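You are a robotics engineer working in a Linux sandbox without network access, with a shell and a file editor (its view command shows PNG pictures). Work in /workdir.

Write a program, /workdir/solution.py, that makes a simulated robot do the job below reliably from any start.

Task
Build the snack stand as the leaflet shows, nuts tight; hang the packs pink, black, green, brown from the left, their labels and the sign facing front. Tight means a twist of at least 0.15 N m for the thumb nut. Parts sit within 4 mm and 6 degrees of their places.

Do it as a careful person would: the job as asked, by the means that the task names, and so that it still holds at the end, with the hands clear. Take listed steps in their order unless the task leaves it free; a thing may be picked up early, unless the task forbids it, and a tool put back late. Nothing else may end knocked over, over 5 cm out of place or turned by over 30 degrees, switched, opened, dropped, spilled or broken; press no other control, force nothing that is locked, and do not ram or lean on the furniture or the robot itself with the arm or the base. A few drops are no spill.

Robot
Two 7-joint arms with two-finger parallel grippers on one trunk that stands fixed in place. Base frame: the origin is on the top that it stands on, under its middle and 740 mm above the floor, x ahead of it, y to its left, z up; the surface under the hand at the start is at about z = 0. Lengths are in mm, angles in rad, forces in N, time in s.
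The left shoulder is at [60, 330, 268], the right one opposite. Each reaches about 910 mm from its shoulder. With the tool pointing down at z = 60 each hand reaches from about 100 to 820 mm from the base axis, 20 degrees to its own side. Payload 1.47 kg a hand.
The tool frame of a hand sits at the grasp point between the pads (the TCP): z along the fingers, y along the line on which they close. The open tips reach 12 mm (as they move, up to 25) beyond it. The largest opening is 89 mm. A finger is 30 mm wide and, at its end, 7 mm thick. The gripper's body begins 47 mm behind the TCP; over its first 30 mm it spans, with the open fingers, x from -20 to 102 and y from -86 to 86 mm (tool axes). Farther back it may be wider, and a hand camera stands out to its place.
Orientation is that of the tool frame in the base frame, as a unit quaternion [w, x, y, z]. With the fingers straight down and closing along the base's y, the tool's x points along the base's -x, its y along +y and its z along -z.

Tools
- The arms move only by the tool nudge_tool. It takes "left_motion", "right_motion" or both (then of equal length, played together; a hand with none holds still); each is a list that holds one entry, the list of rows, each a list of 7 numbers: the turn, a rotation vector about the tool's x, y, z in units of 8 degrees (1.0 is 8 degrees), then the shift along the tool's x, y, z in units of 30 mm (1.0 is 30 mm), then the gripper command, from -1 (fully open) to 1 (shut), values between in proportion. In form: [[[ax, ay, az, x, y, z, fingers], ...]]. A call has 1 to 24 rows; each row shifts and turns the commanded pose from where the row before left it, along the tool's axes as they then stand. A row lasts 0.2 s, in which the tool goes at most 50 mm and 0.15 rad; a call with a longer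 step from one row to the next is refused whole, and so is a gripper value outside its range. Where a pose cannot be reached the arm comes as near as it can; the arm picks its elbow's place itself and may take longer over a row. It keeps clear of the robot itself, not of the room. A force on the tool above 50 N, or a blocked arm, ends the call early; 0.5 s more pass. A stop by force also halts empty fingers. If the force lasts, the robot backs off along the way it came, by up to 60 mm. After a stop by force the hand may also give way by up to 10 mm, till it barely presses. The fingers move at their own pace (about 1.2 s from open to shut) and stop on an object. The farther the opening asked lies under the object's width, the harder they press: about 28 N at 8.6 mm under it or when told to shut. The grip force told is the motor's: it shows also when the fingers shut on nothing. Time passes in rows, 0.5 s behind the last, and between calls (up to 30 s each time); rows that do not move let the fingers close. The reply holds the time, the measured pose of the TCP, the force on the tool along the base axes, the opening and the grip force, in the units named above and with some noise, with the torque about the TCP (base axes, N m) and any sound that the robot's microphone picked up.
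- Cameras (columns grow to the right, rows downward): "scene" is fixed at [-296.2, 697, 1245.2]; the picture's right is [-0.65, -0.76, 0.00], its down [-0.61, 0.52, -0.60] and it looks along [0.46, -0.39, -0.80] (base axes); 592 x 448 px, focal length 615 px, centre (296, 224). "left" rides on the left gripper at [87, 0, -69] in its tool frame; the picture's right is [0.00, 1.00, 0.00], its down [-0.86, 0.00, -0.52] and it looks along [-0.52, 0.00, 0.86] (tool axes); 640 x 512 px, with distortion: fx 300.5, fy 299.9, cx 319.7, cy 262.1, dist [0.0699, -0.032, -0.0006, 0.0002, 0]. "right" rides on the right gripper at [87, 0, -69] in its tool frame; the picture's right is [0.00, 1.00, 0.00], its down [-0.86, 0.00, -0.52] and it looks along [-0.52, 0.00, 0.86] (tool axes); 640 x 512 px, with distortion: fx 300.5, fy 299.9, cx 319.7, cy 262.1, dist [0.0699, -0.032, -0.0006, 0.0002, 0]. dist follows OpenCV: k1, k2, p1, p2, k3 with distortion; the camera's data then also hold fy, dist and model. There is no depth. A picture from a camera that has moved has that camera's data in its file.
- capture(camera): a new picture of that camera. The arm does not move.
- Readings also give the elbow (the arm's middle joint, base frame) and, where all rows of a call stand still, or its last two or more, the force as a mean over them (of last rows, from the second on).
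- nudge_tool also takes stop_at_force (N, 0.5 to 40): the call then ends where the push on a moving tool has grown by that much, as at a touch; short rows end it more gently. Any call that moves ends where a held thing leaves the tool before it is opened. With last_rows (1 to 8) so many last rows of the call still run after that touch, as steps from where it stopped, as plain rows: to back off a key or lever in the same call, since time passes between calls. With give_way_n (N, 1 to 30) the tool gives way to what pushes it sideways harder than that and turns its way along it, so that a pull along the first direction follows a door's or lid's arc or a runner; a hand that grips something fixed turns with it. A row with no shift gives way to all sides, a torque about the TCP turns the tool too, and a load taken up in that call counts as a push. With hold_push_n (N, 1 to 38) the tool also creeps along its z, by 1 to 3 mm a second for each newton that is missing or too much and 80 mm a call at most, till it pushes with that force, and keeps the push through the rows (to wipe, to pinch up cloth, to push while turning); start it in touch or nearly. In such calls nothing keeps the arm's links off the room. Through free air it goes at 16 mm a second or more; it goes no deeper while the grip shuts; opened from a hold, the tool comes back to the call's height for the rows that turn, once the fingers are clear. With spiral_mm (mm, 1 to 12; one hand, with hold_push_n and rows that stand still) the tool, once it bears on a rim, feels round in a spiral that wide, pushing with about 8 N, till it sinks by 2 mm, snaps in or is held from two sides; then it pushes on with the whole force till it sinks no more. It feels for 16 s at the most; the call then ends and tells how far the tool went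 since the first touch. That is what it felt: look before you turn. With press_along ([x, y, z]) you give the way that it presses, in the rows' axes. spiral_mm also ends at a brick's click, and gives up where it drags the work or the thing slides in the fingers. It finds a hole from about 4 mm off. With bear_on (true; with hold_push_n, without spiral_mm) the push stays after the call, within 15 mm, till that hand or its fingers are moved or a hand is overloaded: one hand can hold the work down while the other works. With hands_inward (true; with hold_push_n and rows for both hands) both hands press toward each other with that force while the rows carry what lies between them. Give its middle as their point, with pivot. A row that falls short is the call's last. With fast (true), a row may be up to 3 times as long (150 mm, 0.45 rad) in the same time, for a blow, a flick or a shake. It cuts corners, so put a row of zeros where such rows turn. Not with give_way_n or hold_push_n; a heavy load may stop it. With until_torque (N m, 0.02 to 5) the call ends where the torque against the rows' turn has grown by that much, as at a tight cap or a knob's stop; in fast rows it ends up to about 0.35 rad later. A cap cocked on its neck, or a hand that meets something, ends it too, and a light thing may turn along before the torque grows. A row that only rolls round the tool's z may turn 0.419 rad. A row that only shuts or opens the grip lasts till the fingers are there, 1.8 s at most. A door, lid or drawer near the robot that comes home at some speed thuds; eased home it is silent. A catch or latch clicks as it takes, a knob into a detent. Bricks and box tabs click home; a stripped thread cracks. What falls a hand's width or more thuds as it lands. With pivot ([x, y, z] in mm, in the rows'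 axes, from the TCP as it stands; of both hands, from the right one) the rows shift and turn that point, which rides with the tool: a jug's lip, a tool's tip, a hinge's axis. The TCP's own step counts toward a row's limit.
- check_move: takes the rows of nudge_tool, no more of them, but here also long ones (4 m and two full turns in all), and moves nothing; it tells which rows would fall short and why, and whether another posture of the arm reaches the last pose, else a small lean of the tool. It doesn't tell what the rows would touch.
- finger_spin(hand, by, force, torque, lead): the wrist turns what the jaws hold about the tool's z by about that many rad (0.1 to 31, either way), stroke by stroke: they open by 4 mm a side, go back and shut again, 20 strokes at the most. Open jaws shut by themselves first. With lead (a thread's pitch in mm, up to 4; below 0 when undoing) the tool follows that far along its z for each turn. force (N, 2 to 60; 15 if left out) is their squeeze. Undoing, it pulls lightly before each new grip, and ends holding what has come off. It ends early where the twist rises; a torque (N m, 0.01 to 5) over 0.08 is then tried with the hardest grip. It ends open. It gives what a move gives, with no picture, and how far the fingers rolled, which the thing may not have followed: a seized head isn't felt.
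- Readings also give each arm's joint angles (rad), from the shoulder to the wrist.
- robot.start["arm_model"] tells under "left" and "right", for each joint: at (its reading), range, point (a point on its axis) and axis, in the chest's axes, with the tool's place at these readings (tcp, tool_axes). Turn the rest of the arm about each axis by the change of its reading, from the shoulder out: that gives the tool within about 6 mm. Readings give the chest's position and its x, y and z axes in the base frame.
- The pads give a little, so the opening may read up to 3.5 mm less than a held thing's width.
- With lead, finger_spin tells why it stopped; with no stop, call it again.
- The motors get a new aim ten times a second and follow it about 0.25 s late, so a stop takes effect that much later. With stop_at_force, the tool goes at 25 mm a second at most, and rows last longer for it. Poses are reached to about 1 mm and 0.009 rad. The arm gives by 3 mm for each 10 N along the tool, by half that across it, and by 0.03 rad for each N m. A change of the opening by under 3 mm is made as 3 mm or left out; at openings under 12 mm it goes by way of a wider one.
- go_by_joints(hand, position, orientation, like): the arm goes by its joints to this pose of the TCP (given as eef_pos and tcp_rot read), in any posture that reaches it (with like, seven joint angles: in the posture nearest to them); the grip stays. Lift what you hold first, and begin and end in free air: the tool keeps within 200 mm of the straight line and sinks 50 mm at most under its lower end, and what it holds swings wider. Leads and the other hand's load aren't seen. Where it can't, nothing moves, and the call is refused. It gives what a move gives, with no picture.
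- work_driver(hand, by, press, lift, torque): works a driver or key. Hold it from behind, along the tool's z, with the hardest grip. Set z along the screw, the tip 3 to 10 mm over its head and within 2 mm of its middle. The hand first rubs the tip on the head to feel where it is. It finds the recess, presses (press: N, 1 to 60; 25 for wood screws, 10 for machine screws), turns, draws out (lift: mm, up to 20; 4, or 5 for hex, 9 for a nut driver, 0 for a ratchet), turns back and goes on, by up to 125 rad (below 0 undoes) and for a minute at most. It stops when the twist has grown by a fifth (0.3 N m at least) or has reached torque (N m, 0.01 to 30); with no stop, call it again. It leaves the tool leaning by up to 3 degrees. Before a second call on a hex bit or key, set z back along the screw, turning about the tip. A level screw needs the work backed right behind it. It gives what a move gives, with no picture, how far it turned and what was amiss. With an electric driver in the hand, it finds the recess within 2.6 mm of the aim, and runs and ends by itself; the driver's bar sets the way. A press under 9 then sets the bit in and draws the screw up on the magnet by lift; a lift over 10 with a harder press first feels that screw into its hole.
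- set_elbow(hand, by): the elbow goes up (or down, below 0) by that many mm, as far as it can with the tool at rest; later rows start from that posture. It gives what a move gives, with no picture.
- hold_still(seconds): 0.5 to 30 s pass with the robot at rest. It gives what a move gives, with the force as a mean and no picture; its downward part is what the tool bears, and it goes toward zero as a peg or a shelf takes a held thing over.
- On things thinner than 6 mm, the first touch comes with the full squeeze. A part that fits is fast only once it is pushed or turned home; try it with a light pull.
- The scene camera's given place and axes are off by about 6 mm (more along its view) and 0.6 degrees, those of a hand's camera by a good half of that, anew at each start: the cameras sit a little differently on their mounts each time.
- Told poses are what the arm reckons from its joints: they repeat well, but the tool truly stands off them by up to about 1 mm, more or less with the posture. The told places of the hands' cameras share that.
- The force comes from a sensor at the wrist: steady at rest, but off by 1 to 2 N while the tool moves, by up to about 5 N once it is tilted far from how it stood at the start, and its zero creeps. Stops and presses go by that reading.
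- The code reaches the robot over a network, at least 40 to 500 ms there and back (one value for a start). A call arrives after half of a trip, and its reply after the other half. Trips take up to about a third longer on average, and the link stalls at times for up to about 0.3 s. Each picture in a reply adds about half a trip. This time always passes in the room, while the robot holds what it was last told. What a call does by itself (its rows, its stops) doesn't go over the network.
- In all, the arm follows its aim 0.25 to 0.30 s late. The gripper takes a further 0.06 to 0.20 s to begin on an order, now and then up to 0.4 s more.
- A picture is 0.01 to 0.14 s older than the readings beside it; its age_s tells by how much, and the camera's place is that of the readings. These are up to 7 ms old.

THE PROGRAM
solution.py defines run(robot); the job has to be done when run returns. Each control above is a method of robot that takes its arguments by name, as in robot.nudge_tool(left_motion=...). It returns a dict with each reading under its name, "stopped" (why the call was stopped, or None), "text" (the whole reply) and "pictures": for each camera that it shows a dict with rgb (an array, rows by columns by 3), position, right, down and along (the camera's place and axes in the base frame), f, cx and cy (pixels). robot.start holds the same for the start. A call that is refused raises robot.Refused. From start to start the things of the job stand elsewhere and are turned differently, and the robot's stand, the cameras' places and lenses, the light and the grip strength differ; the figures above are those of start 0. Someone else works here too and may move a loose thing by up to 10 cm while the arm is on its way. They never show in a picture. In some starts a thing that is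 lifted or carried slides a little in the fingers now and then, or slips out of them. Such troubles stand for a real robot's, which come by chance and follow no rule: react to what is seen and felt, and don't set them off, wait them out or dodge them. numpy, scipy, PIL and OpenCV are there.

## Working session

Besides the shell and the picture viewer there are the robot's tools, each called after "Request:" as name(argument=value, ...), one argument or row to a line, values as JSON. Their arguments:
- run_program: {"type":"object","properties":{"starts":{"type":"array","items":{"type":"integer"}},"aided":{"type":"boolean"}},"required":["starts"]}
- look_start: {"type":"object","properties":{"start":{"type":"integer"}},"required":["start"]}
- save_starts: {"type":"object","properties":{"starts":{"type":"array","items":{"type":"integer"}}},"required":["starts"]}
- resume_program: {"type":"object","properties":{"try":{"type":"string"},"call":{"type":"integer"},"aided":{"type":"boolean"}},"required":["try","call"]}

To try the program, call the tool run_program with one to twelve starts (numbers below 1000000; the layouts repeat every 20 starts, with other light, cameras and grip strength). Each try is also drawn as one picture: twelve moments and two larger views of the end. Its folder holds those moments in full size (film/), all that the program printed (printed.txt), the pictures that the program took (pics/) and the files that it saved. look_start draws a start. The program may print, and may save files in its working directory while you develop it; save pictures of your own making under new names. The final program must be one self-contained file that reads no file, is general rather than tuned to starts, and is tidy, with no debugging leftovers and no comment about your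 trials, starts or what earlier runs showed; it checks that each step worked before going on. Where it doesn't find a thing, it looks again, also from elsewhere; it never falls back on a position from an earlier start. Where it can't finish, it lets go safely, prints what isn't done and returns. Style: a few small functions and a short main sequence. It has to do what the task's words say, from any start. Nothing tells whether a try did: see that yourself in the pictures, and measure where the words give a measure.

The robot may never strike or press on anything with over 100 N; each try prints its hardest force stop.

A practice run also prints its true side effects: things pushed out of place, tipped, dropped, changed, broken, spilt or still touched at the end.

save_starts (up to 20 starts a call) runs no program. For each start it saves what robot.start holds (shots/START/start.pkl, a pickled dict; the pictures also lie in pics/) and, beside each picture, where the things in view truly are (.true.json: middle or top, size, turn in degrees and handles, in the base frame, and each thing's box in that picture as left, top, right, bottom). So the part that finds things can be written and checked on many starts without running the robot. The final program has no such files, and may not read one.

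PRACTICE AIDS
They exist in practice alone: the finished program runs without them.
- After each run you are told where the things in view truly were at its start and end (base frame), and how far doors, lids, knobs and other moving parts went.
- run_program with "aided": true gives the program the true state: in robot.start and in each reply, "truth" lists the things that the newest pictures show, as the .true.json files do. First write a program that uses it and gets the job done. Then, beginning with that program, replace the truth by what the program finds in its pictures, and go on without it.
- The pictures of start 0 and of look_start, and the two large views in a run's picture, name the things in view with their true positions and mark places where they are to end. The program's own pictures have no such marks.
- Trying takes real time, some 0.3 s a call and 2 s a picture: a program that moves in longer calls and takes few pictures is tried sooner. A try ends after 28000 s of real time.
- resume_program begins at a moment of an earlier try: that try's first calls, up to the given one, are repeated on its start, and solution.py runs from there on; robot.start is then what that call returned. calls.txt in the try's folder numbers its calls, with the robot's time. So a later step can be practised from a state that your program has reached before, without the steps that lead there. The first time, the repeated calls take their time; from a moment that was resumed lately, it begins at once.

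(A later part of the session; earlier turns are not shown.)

```bash
cd /workdir && W=200 ./lg 033_start169 "step 7" 260 | grep -v " go_by" | grep -v "spot " | awk '/== s10/{exit} {print}' | grep -v "nudge" | cut -c1-150 | head -70; W=220 ./lg 033_start169 "step 7" 400 | grep -B12 -A6 "PRINT" | head -60 | cut -c1-200
```

```text
-- step 7 set_hook
 #225 picture 225l
 #227 picture 227l
 #230 picture 230l
 * round up hook [271. 378. 19.] [270.9 378.4 4.1] y118.4 z[0.004 -0.008] 0.69
 * round up hook [372. 280. 27.] [374.3 277.9 12.1] y-98.3 z[-0.148 0.153] 0.5
 * round up hook [295. 290. 26.] [294.6 290. 11.1] y-4.8 z[0.047 -0.029] 0.5
 * round up hook [398. 295. 17.] [412.2 291.4 21.6] y-107.1 z[-0.925 0.247] 0.5
 * plan seat 0 14.6 [271.1 378.1 43.] y-151.6 z[-0.004 0.008] [268.2 102.8 219.7] y89.0 z[0. 0.001]
 #234 picture 234l
 * hook check [270.3 377.9 4.1] y118.3 z[0.001 0.] 0.67 [-0.112 0.748 0.001 0.043 0.482 -0.144]
PRINT hook: stopped (left hand): the held thing left the tool; the commanded pose is now the measured one
PRINT hook: it slipped from the left hand
 #247 picture 247l
 #249 picture 249l
 #251 picture 251l
 #259 picture 259r
 #261 picture 261r
 #263 picture 263r
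 * round up hook [371. 281. 34.] [373.5 283.7 18.8] y-98.0 z[-0.133 -0.15] 0.76
 * round up hook [295. 290. 26.] [294.7 289.9 11.] y-4.7 z[0.043 -0.018] 0.75
 * round up hook [398. 295. 14.] [412.4 291.8 14.4] y-103.0 z[-0.972 0.228] 0.73
 * round up hook [195. 310. 12.] [190.4 325. 12.2] y135.0 z[0.311 -0.95] 0.7
 #266 picture 266r
 #268 picture 268r
 #274 picture 274l
 #276 picture 276l
 #278 picture 278l
 * round up hook [370. 281. 26.] [370.1 280.4 10.8] y-8.5 z[-0.009 0.009] 0.72
 * round up hook [397. 295. 13.] [412. 291.3 14.3] y-103.8 z[-0.969 0.238] 0.63
 * round up hook [295. 290. 26.] [294.7 289.9 11.] y-4.7 z[0.043 -0.018] 0.5
 * round up hook [195. 310. 12.] [190.4 325. 12.2] y135.0 z[0.311 -0.95] 0.5
 * plan seat 0 14.6 [369.8 280.7 49.7] y81.5 z[0.009 -0.009] [268.2 102.8 219.7] y89.0 z[0. 0.001]
 #282 picture 282l
 * hook check [370. 280.3 10.8] y-8.7 z[-0.007 0.006] 0.69 [-0.162 -0.065 0.003 0.139 0.148 -0.17]
 #290 picture 290l
 * hook in hand [267.5 78.4 226.3] y-0.9 z[0.003 -0.003] 0.47 [0.328 0.086 -0.775 0.18 0.114 -0.113]
 * hook slid? [267.5 80.1 228.2] y-0.7 z[0.008 -0.008] 0.49 [1.808 0.237 -2.66 0.465 0.413 -0.316]
 * rail check [267.1 -22.2 177.7] y-1.8 z[-0.005 -0.001] 0.68 [0.932 3.963 -0.205 -0.01 -0.259 -0.816]
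 * enter -3.48
 * enter 0.62
 #297 picture 297l
 * hook check [270.5 106.9 181.8] y-2.7 z[0.026 0.008] 0.7 [-0.51 0.173 1.276 -0.581 1.744 -0.95]
== s8 after call 297 t834.5 cpu165
-- step 8 set_hook
 #300 picture 300l
 #302 picture 302l
 #304 picture 304l
 * round up hook [397. 295. 13.] [411.4 291.4 13.3] y-103.8 z[-0.97 0.24] 0.72
 * round up hook [295. 290. 26.] [294.7 289.9 11.] y-4.7 z[0.043 -0.018] 0.5
 * round up hook [195. 310. 12.] [190.4 325. 12.2] y135.0 z[0.311 -0.95] 0.5
 * plan lying -7 14.6 [394. 295.1 40.8] y166.1 z[0.032 0.014] [437.4 308.1 66.3] y114.1 z[-0. 0.]
 #308 picture 308l
 * hook check [411. 291.1 13.3] y-104.2 z[-0.969 0.245] 0.79 [0.373 0.041 0.318 0.093 -0.295 0.714]
 #315 picture 315l
 * hook in hand [454.3 271.5 81.9] y-156.5 z[-0.398 0.917] 0.62 [2.067 -0.049 1.634 -0.097 -0.54 0.594]
 * hook slid? [454.4 271.8 83.1] y-156.2 z[-0.402 0.912] 0.63 [4.214 0.194 1.597 0.235 -4.509 0.294]
 #321 picture 321l
 #323 picture 323l
 #325 picture 325l
 * round up hook [442. 297. 35.] [441.7 297.9 49.9] y-155.7 z[0.036 -0.067] 0.67
 * round up hook [295. 290. 26.] [294.7 289.9 11.] y-4.7 z[0.043 -0.018] 0.5
 * round up hook [195. 310. 12.] [190.4 325. 12.2] y135.0 z[0.311 -0.95] 0.5
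PRINT hook: there is no room to grasp a hook
 #331 picture 331l
 #333 picture 333l
 #335 picture 335l
 #346 picture 346r
 #349 picture 349r
 #351 picture 351r
 #231 l nudge1 t668.8 p[270.3 378.4 173.2] y-0.1 z[0.154 -0.002] w26.3/0 F[-0.1 0.2 0.3] M[-0.05 0. 0.01] 
 * plan seat 0 14.6 [271.1 378.1 43.] y-151.6 z[-0.004 0.008] [268.2 102.8 219.7] y89.0 z[0. 0.001]
 #232 l nudge1 t670.5 p[270.3 378.4 173.3] y-0.1 z[0.154 -0.002] w23.3/0 F[-0.3 0.2 0.3] M[-0.05 -0.02 0.01] 
 #233 l go_by t672.4 p[271.3 378.2 97.8] y28.6 z[-0.007 0.004] w23.3/0 F[-0.2 0.4 0.4] [0.6 -1.1 -0.9 3. -0.9 1.2 -2.2] 
 #234 picture 234l
 * hook check [270.3 377.9 4.1] y118.3 z[0.001 0.] 0.67 [-0.112 0.748 0.001 0.043 0.482 -0.144]
 #235 l nudge6 t674.6 p[270.6 377.9 68.1] y28.6 z[-0.002 -0.] w23.3/0 F[-0.2 0.2 0.2] M[-0.04 -0.02 0.02] saf6 
 #236 l nudge9 t677.1 p[270.8 377.9 42.6] y28.5 z[-0.002 -0.] w23.3/0 F[-0.4 0.3 0.2] M[-0.04 -0.04 0.02] saf6 
 #237 l nudge1 t678.5 p[270.7 377.9 42.7] y28.5 z[-0.002 -0.] w14.8/28 F[-0.2 0. 0.3] M[0. -0.02 0.01] 
 #238 l nudge7 t680.6 p[270.6 378.4 66.8] y28.6 z[-0.002 -0.] w14.8/28 F[-0.1 0.3 0.1] M[-0.05 0. 0.02] 
 #239 l nudge2 t681.7 p[270.3 377.3 114.3] y28.5 z[-0.002 0.001] w14.8/28 F[0.1 0.1 0.1] M[-0.01 0.02 0.01] 
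 #240 l go_by t685.6 p[329.7 304.3 242.6] y157.4 z[0. 0.002] w0.0/20 F[-0.1 0.8 0.2] [0.7 -0.8 -0.5 2.6 -0.4 1.3 0.1] UNLIKE [0.9 -0.5 0. 2.2 0. 1.4 2.4] stopped (left hand): the held thing left the t
PRINT hook: stopped (left hand): the held thing left the tool; the commanded pose is now the measured one
 #241 l nudge12 t688.7 p[329.4 304.1 286.4] y157.2 z[0. 0.002] w0.0/20 F[0. 0.1 0.1] M[-0.02 0.02 0.01] saf12 
PRINT hook: it slipped from the left hand
 #242 l nudge1 t690.0 p[329.5 304.2 286.3] y157.2 z[0. 0.002] w14.1/0 F[-0.1 0.1 0.3] M[-0.01 0.01 0.01] 
 #243 l nudge13 t693.3 p[329.4 304.3 346.3] y157.2 z[0.002 0.002] w14.1/0 F[-0.1 0. 0.3] M[0. 0. 0.01] saf10 
 #244 l go_by t695.4 p[159.9 329.6 600.] y-120.3 z[0.002 0.001] w14.1/0 F[0. 0.4 0.1] [-0. -0.6 0. 1.3 0. 2.4 1.] 
 #245 l nudge1 t697.5 p[160. 329.7 599.8] y-119.9 z[0. 0.] w88.8/0 F[-0.2 0.3 0.2] M[-0.04 -0.01 0.02] 
 #246 l go_by t702.0 p[365.5 215.1 379.2] y45.0 z[-0.197 -0.197] w88.8/0 F[-0.2 0.2 0.5] [0.3 -0.4 -0.1 2. 0.2 1.7 -2.1] 
 #247 picture 247l
--
 #318 l nudge1 t881.9 p[438.5 306.1 71.5] y-65.6 z[-0.003 0.007] w24.8/0 F[-0.1 0. 0.2] M[-0.01 0. 0.02] 
 #319 l nudge5 t883.6 p[437.7 306.2 131.9] y-65.6 z[-0.003 0.007] w24.8/0 F[-0.1 0.4 0.5] M[-0.06 0.01 0.02] 
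 #320 l go_by t885.4 p[438.3 307.3 195.3] y-90.2 z[-0. -0.155] w24.8/0 F[-0.2 0.2 0.2] [-0. -0.3 -0. 2.4 0.2 1. 1.4] 
 #321 picture 321l
 #322 l go_by t890.1 p[438.3 305.4 195.6] y89.9 z[0.004 0.154] w24.8/0 F[0. 0.3 0.3] [0.2 -0.3 -0. 2.4 -0.2 1. -1.3] 
 #323 picture 323l
 #324 l go_by t893.0 p[437. 305.9 195.7] y-0.1 z[0.157 -0.] w24.8/0 F[0. 0.2 0.5] [0.9 -0.5 -0.8 2.5 -0.5 0.9 -2.7] 
 #325 picture 325l
 * round up hook [442. 297. 35.] [441.7 297.9 49.9] y-155.7 z[0.036 -0.067] 0.67
 * round up hook [295. 290. 26.] [294.7 289.9 11.] y-4.7 z[0.043 -0.018] 0.5
 * round up hook [195. 310. 12.] [190.4 325. 12.2] y135.0 z[0.311 -0.95] 0.5
 #326 l nudge1 t906.8 p[437.5 306.7 195.5] y-0.1 z[0.157 -0.] w24.8/0 F[0.1 0.2 0.4] M[-0.05 0.04 0.02] 
PRINT hook: there is no room to grasp a hook
 #327 l nudge13 t910.8 p[437.1 306.2 256.2] y-0.1 z[0.157 -0.] w24.8/0 F[-0.1 0.3 0.2] M[-0.06 0. 0.] saf10 
 #328 l go_by t915.9 p[160.1 330.1 600.1] y-119.7 z[0.006 0.001] w24.8/0 F[-0.2 0.4 0.1] [-0. -0.6 0. 1.3 0. 2.4 1.] 
 #329 l nudge1 t917.6 p[159.8 329.6 599.9] y-119.9 z[0.004 0.] w88.8/0 F[0. 0.4 0.2] M[-0.08 0.02 0.03] 
 #330 l go_by t921.7 p[341.5 230.2 379.5] y70.2 z[-0.096 -0.259] w88.8/0 F[0. 0.4 0.6] [0.2 -0.6 -0.1 2.1 0.2 1.6 -1.7] 
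 #331 picture 331l
 #332 l go_by t925.4 p[266. 279.8 379.7] y-179.8 z[0.275 0.005] w88.8/0 F[0.2 0.2 0.4] [0.3 -1.1 0. 2.5 -0.1 1.5 0.3] 
--
== s9 after call 404 t1077.1 cpu224
-- step 9 set_hook
 #405 l go_by t1081.2 p[195.2 311.5 164.9] y180.0 z[-0.156 -0.002] w24.1/0 F[-0.2 0.4 0.5] [0.1 -1.2 -0. 3. 0. 1.5 0.1] 
 #406 picture 406l
 #407 l go_by t1083.0 p[194.8 311.4 284.4] y180.0 z[-0.154 -0.002] w24.1/0 F[-0.3 0.4 0.5] [0.1 -1.1 -0. 2.6 0. 1.8 0.1] 
 #408 l go_by t1085.1 p[195.2 391.1 205.] y-89.7 z[0.003 -0.405] w24.1/0 F[-0.1 0.3 0.7] [-1. -1. 0.1 2.8 0.3 1.6 0.6] 
 #409 picture 409l
 #410 l go_by t1088.5 p[194.8 232.1 205.] y90.1 z[0.002 0.409] w24.1/0 F[0.1 0.6 0.2] [0.9 -0.8 0.1 2.8 -0.2 1.5 -0.6] 
 #411 picture 411l
 * round up hook [194. 311. 11.] [189. 325.7 11.5] y116.6 z[0.326 -0.945] 0.64
 * round up hook [206. 290. 1.] [219.2 292.7 8.] y-71.3 z[-0.871 -0.149] 0.33
 #412 l nudge1 t1096.6 p[194.8 232.3 205.] y90.3 z[0.002 0.407] w27.4/0 F[0.1 0.4 0.3] M[-0.08 0.04 0.] 
PRINT hook: there is no room to grasp a hook
 #413 l nudge13 t1102.0 p[194.5 233.1 265.3] y90.3 z[0.002 0.407] w27.4/0 F[-0.3 0.4 0.2] M[-0.05 0. -0.02] saf10 
 #414 l go_by t1105.0 p[160.3 330.2 600.4] y-120.0 z[0. 0.] w27.4/0 F[-0.2 0.3 0.1] [-0. -0.6 0. 1.3 0. 2.5 1.] 
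 #415 l nudge1 t1106.9 p[160.1 330.1 600.] y-119.9 z[0.001 -0.002] w88.8/0 F[-0.2 0.5 0.] M[-0.08 -0.01 0.01] 
 #416 l go_by t1110.5 p[313.9 234.1 379.4] y95.2 z[0.025 -0.272] w88.8/0 F[-0.3 0.4 0.2] [0.2 -0.8 -0.1 2.3 0.2 1.6 -1.3] 
 #417 picture 417l
```

```bash
cd /workdir && for s in 161 162 166 167 171; do echo "=== $s"; W=175 ./lg 033_start$s "" 2000 | grep -m1 -B7 -A5 "slipped" ; done
```

```text
=== 161
 #78 picture 078l
 * rail check [362.1 -54.7 13.9] y-177.9 z[-0.004 0.] 0.88 [0.026 0.36 -0.1 0.026 0.222 -0.008]
 #79 l nudge5 t201.8 p[365.9 -149.5 80.4] y91.9 z[0.007 0.002] w14.1/0 F[0. 0.3 0.6] M[-0.05 0. 0.03] saf6 
 #80 l nudge9 t204.6 p[365.5 -149.7 55.3] y91.9 z[0.007 -0.001] w14.1/0 F[-0.3 0.3 0.1] M[-0.05 -0.04 0.03] saf6 
 #81 l nudge1 t206.4 p[365.6 -149.7 55.4] y91.9 z[0.007 -0.001] w6.1/25 F[-0.2 0.3 0.1] M[-0.06 -0.03 0.05] 
 #82 l nudge9 t209.2 p[365.7 -150.6 87.8] y91.9 z[0.001 -0.001] w6.1/24 F[-0.1 0.6 -1.4] M[-0.19 -0.03 0.02] 
 #83 l nudge9 t211.2 p[365.9 -149.3 191.5] y91.9 z[0.003 0.] w0.0/20 F[0. 0.4 0.2] M[-0.05 0.01 0.02] stopped in row 6 (left hand): the held thing left the tool; the commanded
PRINT rail: it slipped from the left hand
 #84 l nudge1 t212.8 p[366.3 -149.2 191.5] y91.9 z[0.003 0.] w14.1/0 F[0.1 0.2 0.3] M[-0.03 0.01 0.02] 
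 #85 l nudge12 t216.2 p[365.7 -149.3 251.9] y91.9 z[0.003 0.] w14.1/0 F[-0.3 0.6 0.3] M[-0.08 -0.05 0.01] saf10 
 #86 l go_by t218.2 p[366.6 -149.1 371.6] y91.9 z[0.003 0.] w14.1/0 F[-0.5 0.8 0.5] [1. 0.4 0.1 1.1 -0. 1.6 -0.5] 
 #87 l go_by t220.3 p[414.4 -97.8 371.1] y103.0 z[-0.001 -0.002] w14.1/0 F[-0.2 0.4 0.2] [0.9 0.3 0. 1.2 -0. 1.6 -0.5] 
 #88 l go_by t222.3 p[358.1 76.8 450.2] y158.0 z[-0.009 -0.015] w14.1/0 F[-0.3 0.6 0.8] [0.8 -0.2 -0.1 1.6 0. 1.7 0.3] 
=== 162
 #362 r go_by t924.3 p[350.7 -522.1 197.7] y91.9 z[-0.006 -0.003] w20.3/0 F[0.3 0.3 0.1] [-0.6 -0.4 -0. 2.5 -0. 1. 1.] 
 #363 picture 363r
 * pink pack check [349.5 -497.1 135.4] y1.8 z[0.001 0.005] 0.79 [-0.23 0.058 -0.011 0.002 -0.086 -0.161]
 #364 r nudge5 t926.1 p[350.1 -522.4 177.6] y92.1 z[-0.006 -0.003] w20.3/0 F[0.4 0.2 -0.1] M[-0.05 0.04 -0.02] saf6 
 #365 r nudge9 t928.5 p[350.5 -522.1 152.5] y92.1 z[-0.006 -0.003] w20.3/0 F[0.1 0.4 -0.2] M[-0.09 0.01 -0.02] saf6 
 #366 r nudge1 t930.0 p[350.5 -522.1 152.5] y91.6 z[-0.004 -0.004] w2.1/24 F[0.4 0.4 0.] M[-0.1 0.02 -0.02] 
 #367 r nudge17 t931.6 p[350.1 -522. 211.5] y91.6 z[-0.004 -0.004] w0.0/20 F[0.1 0.6 -0.5] M[-0.11 0.01 -0.02] stopped in row 7 (right hand): the held thing left the tool; the
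PRINT pink pack: it slipped from the right hand
 #368 r nudge1 t932.9 p[350.1 -522.1 211.7] y91.6 z[-0.004 -0.004] w14.0/0 F[0.2 0.3 -0.3] M[-0.08 0.03 -0.02] 
 #369 r nudge13 t936.1 p[349.7 -521.5 271.1] y91.5 z[-0.004 -0.004] w14.0/0 F[0.2 0.3 0.1] M[-0.08 0.02 -0.02] saf10 
 #370 r go_by t938.4 p[159.6 -330.3 599.9] y119.9 z[0.002 -0.001] w14.0/0 F[0.3 0.3 -0.3] [-0. -0.6 0. 1.3 0. 2.4 1.] 
 #371 l nudge1 t940.9 p[159.6 329.9 599.6] y-120.0 z[0.002 0.001] w88.9/0 F[-0.2 -0.3 -0.4] M[0.04 -0.04 0.] 
 #372 l go_by t945.3 p[365.6 214.9 379.8] y45.0 z[-0.197 -0.197] w88.9/0 F[-0.4 -0.3 -0.3] [0.3 -0.4 -0.1 2. 0.2 1.7 -2.1] 
=== 166
 #57 l go_by t136.4 p[419.8 271.8 215.6] y-10.2 z[-0.002 0.] w32.8/0 F[-0.1 0.5 0.2] [-1. -0.6 1. 2.4 0.6 1.2 2.6] 
 #58 picture 058l
 * post check [419.5 272.1 3.2] y-10.4 z[-0.001 0.001] 0.76 [0.173 0.035 0.008 0.001 -0.152 -0.]
 #59 l nudge4 t138.5 p[419.3 272.4 196.3] y-10.2 z[-0.004 0.] w32.8/0 F[0.1 0.1 0.2] M[-0.01 0.02 0.01] saf6 
 #60 l nudge9 t141.1 p[419.5 272.7 171.] y-10.2 z[-0.002 0.] w32.8/0 F[0.1 0. 0.] M[0. 0.02 0.01] saf6 
 #61 l nudge1 t142.7 p[419.3 272.8 170.9] y-10.2 z[-0.002 0.] w15.9/28 F[0.2 0. 0.1] M[-0.01 0.03 0.] 
 #62 l nudge9 t145.0 p[418.8 272.5 231.6] y-10.2 z[-0.002 0.] w0.0/23 F[0. 0.2 0.] M[-0.02 0.01 0.] stopped in row 8 (left hand): the held thing left the tool; the commanded p
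PRINT post: it slipped from the left hand
 #63 l nudge1 t146.4 p[419.1 272.7 231.8] y-10.2 z[-0.002 0.] w14.0/0 F[0. 0.1 0.] M[-0.01 0. 0.] 
 #64 l nudge13 t149.8 p[418.2 272.1 291.3] y-10.2 z[-0.002 0.] w14.0/0 F[0.1 -0.1 0.1] M[0.01 0.01 0.] saf10 
 #65 l go_by t152.6 p[159.8 330.5 600.1] y-120.1 z[0.006 0.001] w14.0/0 F[0.1 -0.1 0.1] [-0. -0.7 0. 1.3 0. 2.4 1.] 
 #66 l nudge1 t154.6 p[160.1 330.3 600.] y-120.1 z[0.004 0.] w88.8/0 F[0. 0. 0.] M[-0.01 0. 0.] 
 #67 l go_by t159.2 p[365.9 215.1 379.3] y45.2 z[-0.197 -0.196] w88.8/0 F[0.4 0.6 0.3] [0.3 -0.4 -0.1 2. 0.2 1.7 -2.1] 
=== 167
 #387 r go_by t967.1 p[394.2 -380.7 197.3] y85.4 z[-0.004 -0.001] w20.0/0 F[-0.1 -0.3 -0.4] [-0.2 -0.4 0. 2.5 0. 1. 1.5] 
 #388 picture 388r
 * green pack check [395.4 -355.7 135.4] y-4.6 z[-0.005 0.003] 0.87 [-0.484 0.292 0.011 0.035 -0.278 -0.17]
 #389 r nudge5 t969.1 p[393.4 -380.7 178.] y85.4 z[0.003 -0.006] w20.0/0 F[-0.3 -0.2 -0.1] M[0.03 -0.02 0.01] saf6 
 #390 r nudge9 t971.5 p[393.6 -380.7 152.3] y85.4 z[0.004 -0.007] w20.0/0 F[0.1 -0.3 -0.2] M[0.04 0.03 0.02] saf6 
 #391 r nudge1 t973.0 p[393.7 -380.7 152.5] y85.4 z[0.004 -0.007] w2.0/24 F[-0.1 -0.3 -0.1] M[0.02 0.05 0.02] 
 #392 r nudge17 t974.6 p[393.5 -380.5 203.5] y85.4 z[0.004 -0.007] w0.0/23 F[-0.2 -0.3 -0.1] M[0.04 -0.02 0.01] stopped in row 6 (right hand): the held thing left the tool; th
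PRINT green pack: it slipped from the right hand
 #393 r nudge1 t975.9 p[393.4 -380.5 203.1] y85.4 z[0.004 -0.007] w14.0/0 F[0. -0.4 0.] M[0.05 0.01 0.01] 
 #394 r nudge12 t978.9 p[392.9 -380.4 263.5] y85.4 z[0.004 -0.007] w14.0/0 F[0.1 -0.4 -0.1] M[0.05 0.04 0.] saf10 
 #395 r go_by t981.2 p[160.3 -329.9 599.9] y120.1 z[0.008 -0.002] w14.0/0 F[0. -0.4 -0.2] [-0. -0.7 0. 1.3 0. 2.4 1.] 
 #396 l nudge1 t983.3 p[159.7 330.5 600.] y-120.0 z[-0.001 -0.005] w88.8/0 F[-0.8 0.2 -0.2] M[-0.04 -0.11 0.] 
 #397 l go_by t987.8 p[365.4 215.9 379.3] y45.0 z[-0.198 -0.195] w88.8/0 F[-0.5 0.1 0.1] [0.3 -0.4 -0.1 2. 0.2 1.7 -2.1] 
=== 171
 #322 picture 322l
 * hook check [397.2 349.2 7.5] y97.8 z[-0.028 0.999] 0.62 [-0.052 -0.063 1.165 0.081 0.398 0.757]
 #323 l nudge9 t898.1 p[396.2 389.9 55.9] y-88.4 z[0.023 -0.682] w27.3/0 F[-0.1 -0.3 0.5] M[0.09 -0.04 0.03] saf6 
 #324 l nudge9 t900.7 p[396.1 390.2 31.3] y-88.2 z[0.018 -0.686] w27.3/0 F[0.2 -0.2 0.7] M[0.11 -0.01 -0.01] saf6 
 #325 l nudge1 t902.2 p[396.1 390.3 31.4] y-88.2 z[0.018 -0.686] w16.8/28 F[0.1 -0.1 0.7] M[0.07 -0.01 0.] 
 #326 l nudge6 t904.2 p[396.1 390.1 55.2] y-88.0 z[0.018 -0.685] w16.8/28 F[0.1 -0.3 0.4] M[0.08 -0.02 0.] 
 #327 l nudge3 t905.9 p[395.9 390.3 115.6] y-88.0 z[0.018 -0.685] w0.0/17 F[0.3 0. 0.6] M[0.07 0.01 -0.03] stopped in row 3 (left hand): the held thing left the tool; the comm
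PRINT hook: it slipped from the left hand
 #328 l nudge1 t907.2 p[395.9 390.3 115.4] y-88.2 z[0.018 -0.686] w14.0/0 F[0.4 -0.2 0.6] M[0.1 0.02 -0.03] 
 #329 l nudge13 t910.6 p[396.2 391.3 175.3] y-88.1 z[0.02 -0.685] w14.0/0 F[0.5 0. 0.3] M[0.05 0.02 -0.04] saf10 
 #330 l go_by t913.0 p[160.5 329.3 600.6] y-120.1 z[0. 0.] w14.0/0 F[0.1 -0.1 0.5] [-0.3 -0.6 0.1 1.3 0.1 2.5 0.9] 
 #331 l nudge1 t915.2 p[160.3 329.2 600.1] y-120.1 z[-0.001 0.002] w88.9/0 F[0.4 0.1 0.3] M[0.01 0.03 0.] 
 #332 l go_by t919.7 p[365.9 214.7 379.5] y44.9 z[-0.198 -0.195] w88.9/0 F[0.2 -0.4 0.2] [0.3 -0.4 -0.1 2. 0.2 1.7 -2.1] 
```

```bash
cd /workdir; for s in 173 174; do echo "=== $s"; W=150 ./lg 033_start$s "step 7" 700 | grep -E "^ \*|PRINT|step|picture" | grep -v "spot \|\* enter" | awk '/picture/{p=$3; next} {print p, $0}' | cut -c1-140 | head -75; done
```

```text
=== 173
 -- step 7 set_hook
227l  * round up hook [323. 241. 9.] [323.8 256.7 9.7] y177.5 z[-0.045 -0.998] 0.72
227l  * round up hook [347. 293. 26.] [346.8 293.2 10.7] y0.8 z[-0.007 -0.003] 0.71
227l  * round up hook [365. 379. 20.] [364.7 379.5 4.3] y-28.6 z[-0.003 -0.029] 0.5
227l  * round up hook [272. 355. 45.] [269.4 356.2 30.3] y88.3 z[0.186 -0.048] 0.5
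227l  * plan seat 0 14.6 [346.5 293.1 49.7] y-89.2 z[0.007 0.003] [269.7 132.1 219.7] y-93.5 z[-0.005 0.001]
232l  * hook check [346.5 292.9 10.7] y1.0 z[-0.001 -0.] 0.58 [-0.326 -0.329 0.006 -0.177 0.322 0.225]
240l  * hook in hand [270.9 155. 226.8] y-2.7 z[0.004 0.031] 0.46 [0.42 -0.122 -1.186 0.161 1.827 -0.734]
240l  * hook slid? [270.7 154.7 227.4] y-4.2 z[0.021 0.027] 0.48 [0.833 -0.571 -1.771 -0.797 1.666 0.739]
240l  * rail check [261.9 2.7 177.9] y-3.4 z[0.006 -0.001] 0.75 [0.266 -0.601 0.025 0.001 0.042 0.067]
247l  * hook check [270.3 130.8 181.4] y-3.5 z[-0.044 -0.002] 0.67 [0.729 -0.608 0.693 0.22 -2.823 -0.068]
247l -- step 8 set_hook
256l  * round up hook [324. 241. 9.] [324.3 256.7 10.1] y177.6 z[-0.042 -0.997] 0.74
256l  * round up hook [365. 379. 20.] [364.7 379.5 4.3] y-28.6 z[-0.003 -0.029] 0.5
256l  * round up hook [272. 355. 45.] [269.4 356.2 30.3] y88.3 z[0.186 -0.048] 0.5
256l  * plan lying 0 14.6 [323.7 243.6 33.4] y-92.6 z[-0.025 -0.665] [411. 321.5 62.3] y90.0 z[-0. 0.707]
261l  * hook check [325. 256.3 10.1] y176.9 z[-0.053 -0.997] 0.8 [-0.69 -0.042 0.29 -0.102 0.663 -0.129]
271l  * hook in hand [410.6 285.9 83.1] y-0.3 z[0.006 1.] 0.36 [0.659 -0.028 -0.195 -0.069 0.9 0.427]
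271l  * hook slid? [410.7 285. 85.9] y0.1 z[-0.003 0.989] 0.45 [3.127 0.027 1.311 0.333 -8.36 0.174]
281l  * round up hook [411. 323. 39.] [411.2 308.2 39.9] y0.6 z[-0.01 0.999] 0.72
281l  * round up hook [411. 335. 28.] [411.1 338.3 12.5] y90.5 z[-0.004 -0.189] 0.55
281l  * round up hook [364. 379. 20.] [364.1 379.5 4.3] y-29.9 z[-0.021 -0.009] 0.55
281l  * plan seat 0 14.6 [410.8 341.4 60.1] y90.4 z[0.009 -0.742] [263.4 23.7 212.8] y86.3 z[0.038 0.706]
285l  * hook check [411.7 308.8 39.9] y0.5 z[-0.009 0.999] 0.53 [0.525 -0.006 0.594 0.046 0.035 0.427]
293l  * hook in hand [262.9 20.2 225.7] y-3.2 z[0.008 0.012] 0.52 [0.066 0.2 -0.594 0.208 -0.715 -0.06]
293l  * hook slid? [263. 22.3 229.] y-4.0 z[0.004 -0.065] 0.68 [0.933 -0.126 -1.87 -0.313 3.685 0.518]
293l  * rail check [262.3 3.5 178.1] y-3.4 z[0.002 -0.001] 0.79 [0.272 0.772 0.132 0.004 -0.219 -0.031]
293l PRINT hook: the hook doesn't go in
325l  * hook in hand [263.4 21.1 225.5] y-3.2 z[0.002 0.001] 0.71 [0.144 0.004 -0.193 0.145 -0.087 -0.219]
325l  * rail check [262.9 4.4 178.2] y-3.2 z[0.003 -0.001] 0.78 [0.58 0.925 0.138 0.007 0.061 0.195]
325l PRINT hook: the hook doesn't go in
357l  * hook in hand [264.1 22.9 226.1] y-3.2 z[0.003 -0.005] 0.71 [-0.009 0.002 -0.009 -0.012 0.244 -0.012]
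357l  * rail check [262.8 5. 178.4] y-3.3 z[0.005 -0.001] 0.77 [-0.162 0.635 0.172 0.007 0.128 -0.036]
357l  * re-based [-3.256 -0.807 -2.847 -0.386 -0.284 0.107]
357l PRINT hook: the hook doesn't go in
390l  * hook in hand [411.5 309.6 98.9] y0.4 z[-0.008 1.] 0.28 [0.201 0.072 0.405 0.218 1.502 -0.181]
390l  * hook slid? [410.8 306.8 94.7] y-0.9 z[0.016 0.999] 0.59 [-0.327 0.082 5.105 1.195 4.848 0.761]
416r  * round up hook [412. 321. 40.] [412.8 305.7 41.7] y2.1 z[-0.027 0.996] 0.78
416r  * round up hook [270. 359. 25.] [267.1 359.7 10.4] y88.4 z[0.164 -0.052] 0.73
416r  * round up hook [365. 382. 21.] [366.3 385.6 6.5] y153.4 z[-0.069 -0.253] 0.63
421r  log(f'-- step {k} {step.__name__}'); persist(job,step,*args); checkpoint(job,f's{k+1}')
421r  return step(job, part, *arguments)
=== 174
 -- step 7 set_hook
245l  * round up hook [290. 364. 9.] [291.1 349.1 9.4] y-176.0 z[-0.07 0.997] 0.64
245l  * round up hook [223. 322. 20.] [222.2 322.2 4.3] y-142.0 z[0.029 0.009] 0.62
245l  * round up hook [347. 244. 38.] [348.5 244.7 23.2] y-92.5 z[-0.083 -0.062] 0.5
245l  * round up hook [290. 201. 16.] [289.4 201.9 0.5] y0.1 z[0.033 -0.037] 0.5
245l  * plan seat 0 14.6 [225.9 319.3 42.7] y127.5 z[-0.188 0.195] [234.8 -219.9 218.3] y93.3 z[-0.009 0.257]
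253l  * hook check [222.7 322.6 4.3] y-142.1 z[0.017 0.001] 0.77 [-0.609 0.021 0.015 0.065 0.86 -0.076]
261l  * hook in hand [235.1 -227.8 224.6] y-176.2 z[-0.007 -0.033] 0.68 [-1.016 0.075 0.426 -0.023 1.956 -0.625]
261l  * hook slid? [235.1 -230.3 222.4] y-177.4 z[0.001 0.02] 0.59 [-2.054 0.203 2.215 0.31 -1.027 0.697]
261l  * rail check [226.9 -87.9 176.8] y-177.0 z[0.001 0.002] 0.91 [0.619 0.819 -0.039 -0.004 -0.405 -0.225]
271l  * hook check [233.4 -216.2 180.4] y-176.4 z[0.025 -0.015] 0.7 [0.272 -0.543 0.571 -1.071 -1.32 0.599]
271l -- step 8 set_hook
278l  * round up hook [290. 364. 9.] [291.2 349. 10.] y-176.2 z[-0.067 0.996] 0.73
278l  * round up hook [347. 244. 38.] [348.5 244.7 23.2] y-92.5 z[-0.083 -0.062] 0.5
278l  * round up hook [290. 201. 16.] [289.4 201.9 0.5] y0.1 z[0.033 -0.037] 0.5
278l  * plan upright 0 14.6 [289. 382.2 30.1] y-85.8 z[0.046 -0.744] [411.5 297.1 62.2] y90.0 z[0. -0.707]
282l  * hook check [291.4 348.5 10.1] y-175.7 z[-0.075 0.995] 0.82 [-0.257 0.089 -0.476 0.425 0.488 -0.439]
290l  * hook in hand [411.6 247.6 75.4] y0.6 z[0.005 0.023] 0.31 [-0.644 0.01 1.359 -0.193 -1.29 -0.578]
290l  * hook slid? [411.6 245.5 75.8] y0.6 z[0.003 0.172] 0.39 [3.489 -0.061 2.035 -0.266 -9.885 -0.583]
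300l  * round up hook [412. 274. 45.] [411.8 273.6 30.] y-0.3 z[0.001 -0.002] 0.75
300l  * round up hook [347. 243. 26.] [346.8 242.5 10.7] y-0.6 z[-0.003 0.002] 0.67
300l  * round up hook [420. 283. 17.] [427.4 279.2 29.7] y11.9 z[-0.482 0.249] 0.52
300l  * plan seat 0 14.6 [411.8 273.5 69.] y-90.3 z[-0.001 0.002] [229.2 -130.8 218.6] y93.0 z[-0.001 -0.002]
304l  * hook check [412.1 273.9 30.] y0.5 z[0.002 -0.006] 0.64 [0.256 0.361 0.003 0.241 0.094 0.808]
311l  * hook in hand [230.6 -154.7 224.8] y-175.7 z[0.01 -0.051] 0.55 [-0.629 0.128 -0.394 0.304 3.053 -1.294]
311l  * hook slid? [230.7 -155.3 224.8] y-175.2 z[0.009 -0.033] 0.52 [-0.54 0.183 -0.421 0.313 2.029 -1.774]
311l  * rail check [226.5 -88.1 176.9] y-177.0 z[0.012 0.003] 0.85 [0.468 0.101 0.031 0.001 -0.664 0.002]
321l  * hook check [229.1 -130.2 180.3] y-176.7 z[0.009 0.017] 0.68 [-0.398 -0.743 0.681 0.831 0.133 0.298]
321l -- step 9 set_hook
327l  * round up hook [347. 243. 26.] [346.9 243.4 10.9] y1.2 z[-0.001 -0.02] 0.7
327l  * round up hook [291. 201. 15.] [291. 201.3 0.2] y-1.0 z[-0.01 -0.01] 0.66
327l  * plan seat 0 14.6 [346.9 242.6 49.8] y-88.8 z[0.001 0.02] [224.7 -45. 218.5] y93.0 z[-0.012 -0.003]
331l  * hook check [347. 243.1 10.9] y1.5 z[0.004 -0.014] 0.6 [0.082 -0.342 0.006 -0.336 0.245 0.356]
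339l  * hook in hand [226.2 -69.3 225.2] y-177.1 z[0.019 -0.024] 0.62 [-0.029 0.063 -0.282 0.3 1.529 0.101]
339l  * hook slid? [226.1 -68.3 226.6] y-177.4 z[0.027 -0.02] 0.62 [1.145 0.328 -1.634 0.773 1.338 0.431]
339l  * rail check [226.7 -88.1 176.8] y-177.0 z[0.014 0.002] 0.85 [-0.233 0.1 -0.029 -0.021 -0.096 0.008]
355l  * hook check [223.9 -45.2 181.2] y-175.7 z[0.048 0.004] 0.73 [0.632 -0.075 1.668 -0.015 -1.923 1.27]
355l -- step 10 set_hook
361l  * round up hook [291. 201. 15.] [291. 201.1 0.] y-1.4 z[-0.002 -0.004] 0.71
361l  * plan seat 0 14.6 [290.9 201.9 50.2] y88.6 z[-0.005 -0.255] [220.7 39.7 229.5] y-87.2 z[-0.027 0.256]
365l  * hook check [291.1 201.4 0.] y-1.1 z[-0.001 -0.001] 0.71 [0.06 0.381 0.002 -0.147 0.046 0.268]
373l  * hook in hand [218.9 64.8 226.1] y-178.3 z[0.012 0.009] 0.51 [-0.202 0.004 -1.709 0.432 0.399 1.289]
373l  * hook slid? [218.9 63.9 220.8] y-178.3 z[0.007 0.079] 0.64 [-1.329 0.081 4.127 0.596 4.432 1.256]
373l  * rail check [227.1 -87. 177.] y-176.9 z[-0.001 0.001] 0.69 [-0.433 -1.096 0.188 -0.014 0.857 0.092]
373l PRINT hook: the hook doesn't go in
405l  * hook in hand [218.2 65.9 224.6] y-177.0 z[-0.006 0.013] 0.46 [-0.01 0.052 0.005 0.258 0.679 0.042]
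405l  * hook slid? [218.4 64.6 219.7] y-176.5 z[-0.019 0.079] 0.65 [-0.612 0.357 5.284 0.594 4.511 -0.507]
405l  * rail check [226.9 -87.5 177.1] y-176.9 z[-0.003 0.001] 0.69 [0.174 0.467 0.083 -0.006 0.104 -0.019]
418l  * hook check [219.8 39.8 181.] y-176.8 z[0.001 0.05] 0.64 [0.266 1.547 1.385 2.807 -0.372 0.148]
418l -- step 11 set_pack
422r  * pink pack check [307.8 -419.9 134.8] y-14.2 z[-0.004 -0.001] 0.75 [-0.152 -0.071 -0.014 0.048 -0.219 0.48]
435l  * pink pack in hand [295.4 -212.1 194.7] y-177.2 z[-0.014 0.014] 0.66 [0.785 -0.018 -0.353 -0.614 -0.763 0.269]
435l  * pink pack slid? [296.4 -211.6 195.9] y-177.6 z[-0.067 -0.013] 0.73 [0.796 0.251 -2.147 -3.706 0.66 0.681]
435l  * hook check [233.9 -216.3 180.] y-176.9 z[-0.003 0.001] 0.0 [-0. -0. 0. -0. -0. 0.]
435l PRINT pink pack: the hook is not where it was
435l  * re-based [2.784 -2.122 5.014 -0.06 0.193 -0.084]
450l  * pink pack in hand [295.6 -213. 194.7] y-176.8 z[-0.011 0.002] 0.67 [0.058 0.022 -0.151 -0.498 -0.056 -0.131]
450l  * pink pack slid? [296.4 -212.6 195.6] y-177.1 z[-0.053 -0.021] 0.72 [0.05 0.301 -1.589 -2.944 1.095 0.135]
450l  * hook check [233.9 -216.3 180.] y-176.9 z[-0.003 0.001] 0.0 [-0. -0. 0. -0. -0. 0.]
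450l PRINT pink pack: the hook is not where it was
450l  * re-based [5.256 -0.529 6.232 -0.136 0.06 -0.057]
466l  * pink pack in hand [295.7 -213.2 194.8] y-177.1 z[-0.01 -0.008] 0.67 [0.357 -0.01 -0.347 -0.448 0.473 0.124]
466l  * pink pack slid? [296.2 -213.1 195.4] y-177.8 z[-0.044 -0.03] 0.71 [0.036 0.134 -1.46 -2.468 1.699 0.736]
466l  * hook check [233.9 -216.3 180.] y-176.9 z[-0.003 0.001] 0.0 [-0. -0. 0. -0. -0. 0.]
466l PRINT pink pack: the hook is not where it was
466l  * re-based [5.788 -0.875 6.573 -0.014 -0.053 -0.132]
470r  * pink pack in hand [308.2 -419.7 194.8] y-13.8 z[-0.037 -0.007] 0.36 [-0.321 -0.47 0.041 1.763 -0.831 -0.363]
470r  * pink pack slid? [309. -416.5 189.1] y-14.0 z[-0.072 -0.144] 0.38 [-1.55 -0.24 9.348 1.864 -8.96 -0.087]
509r  log(f'-- step {k} {step.__name__}'); persist(job,step,*args); checkpoint(job,f's{k+1}')
509r  return step(job, part, *arguments)
```

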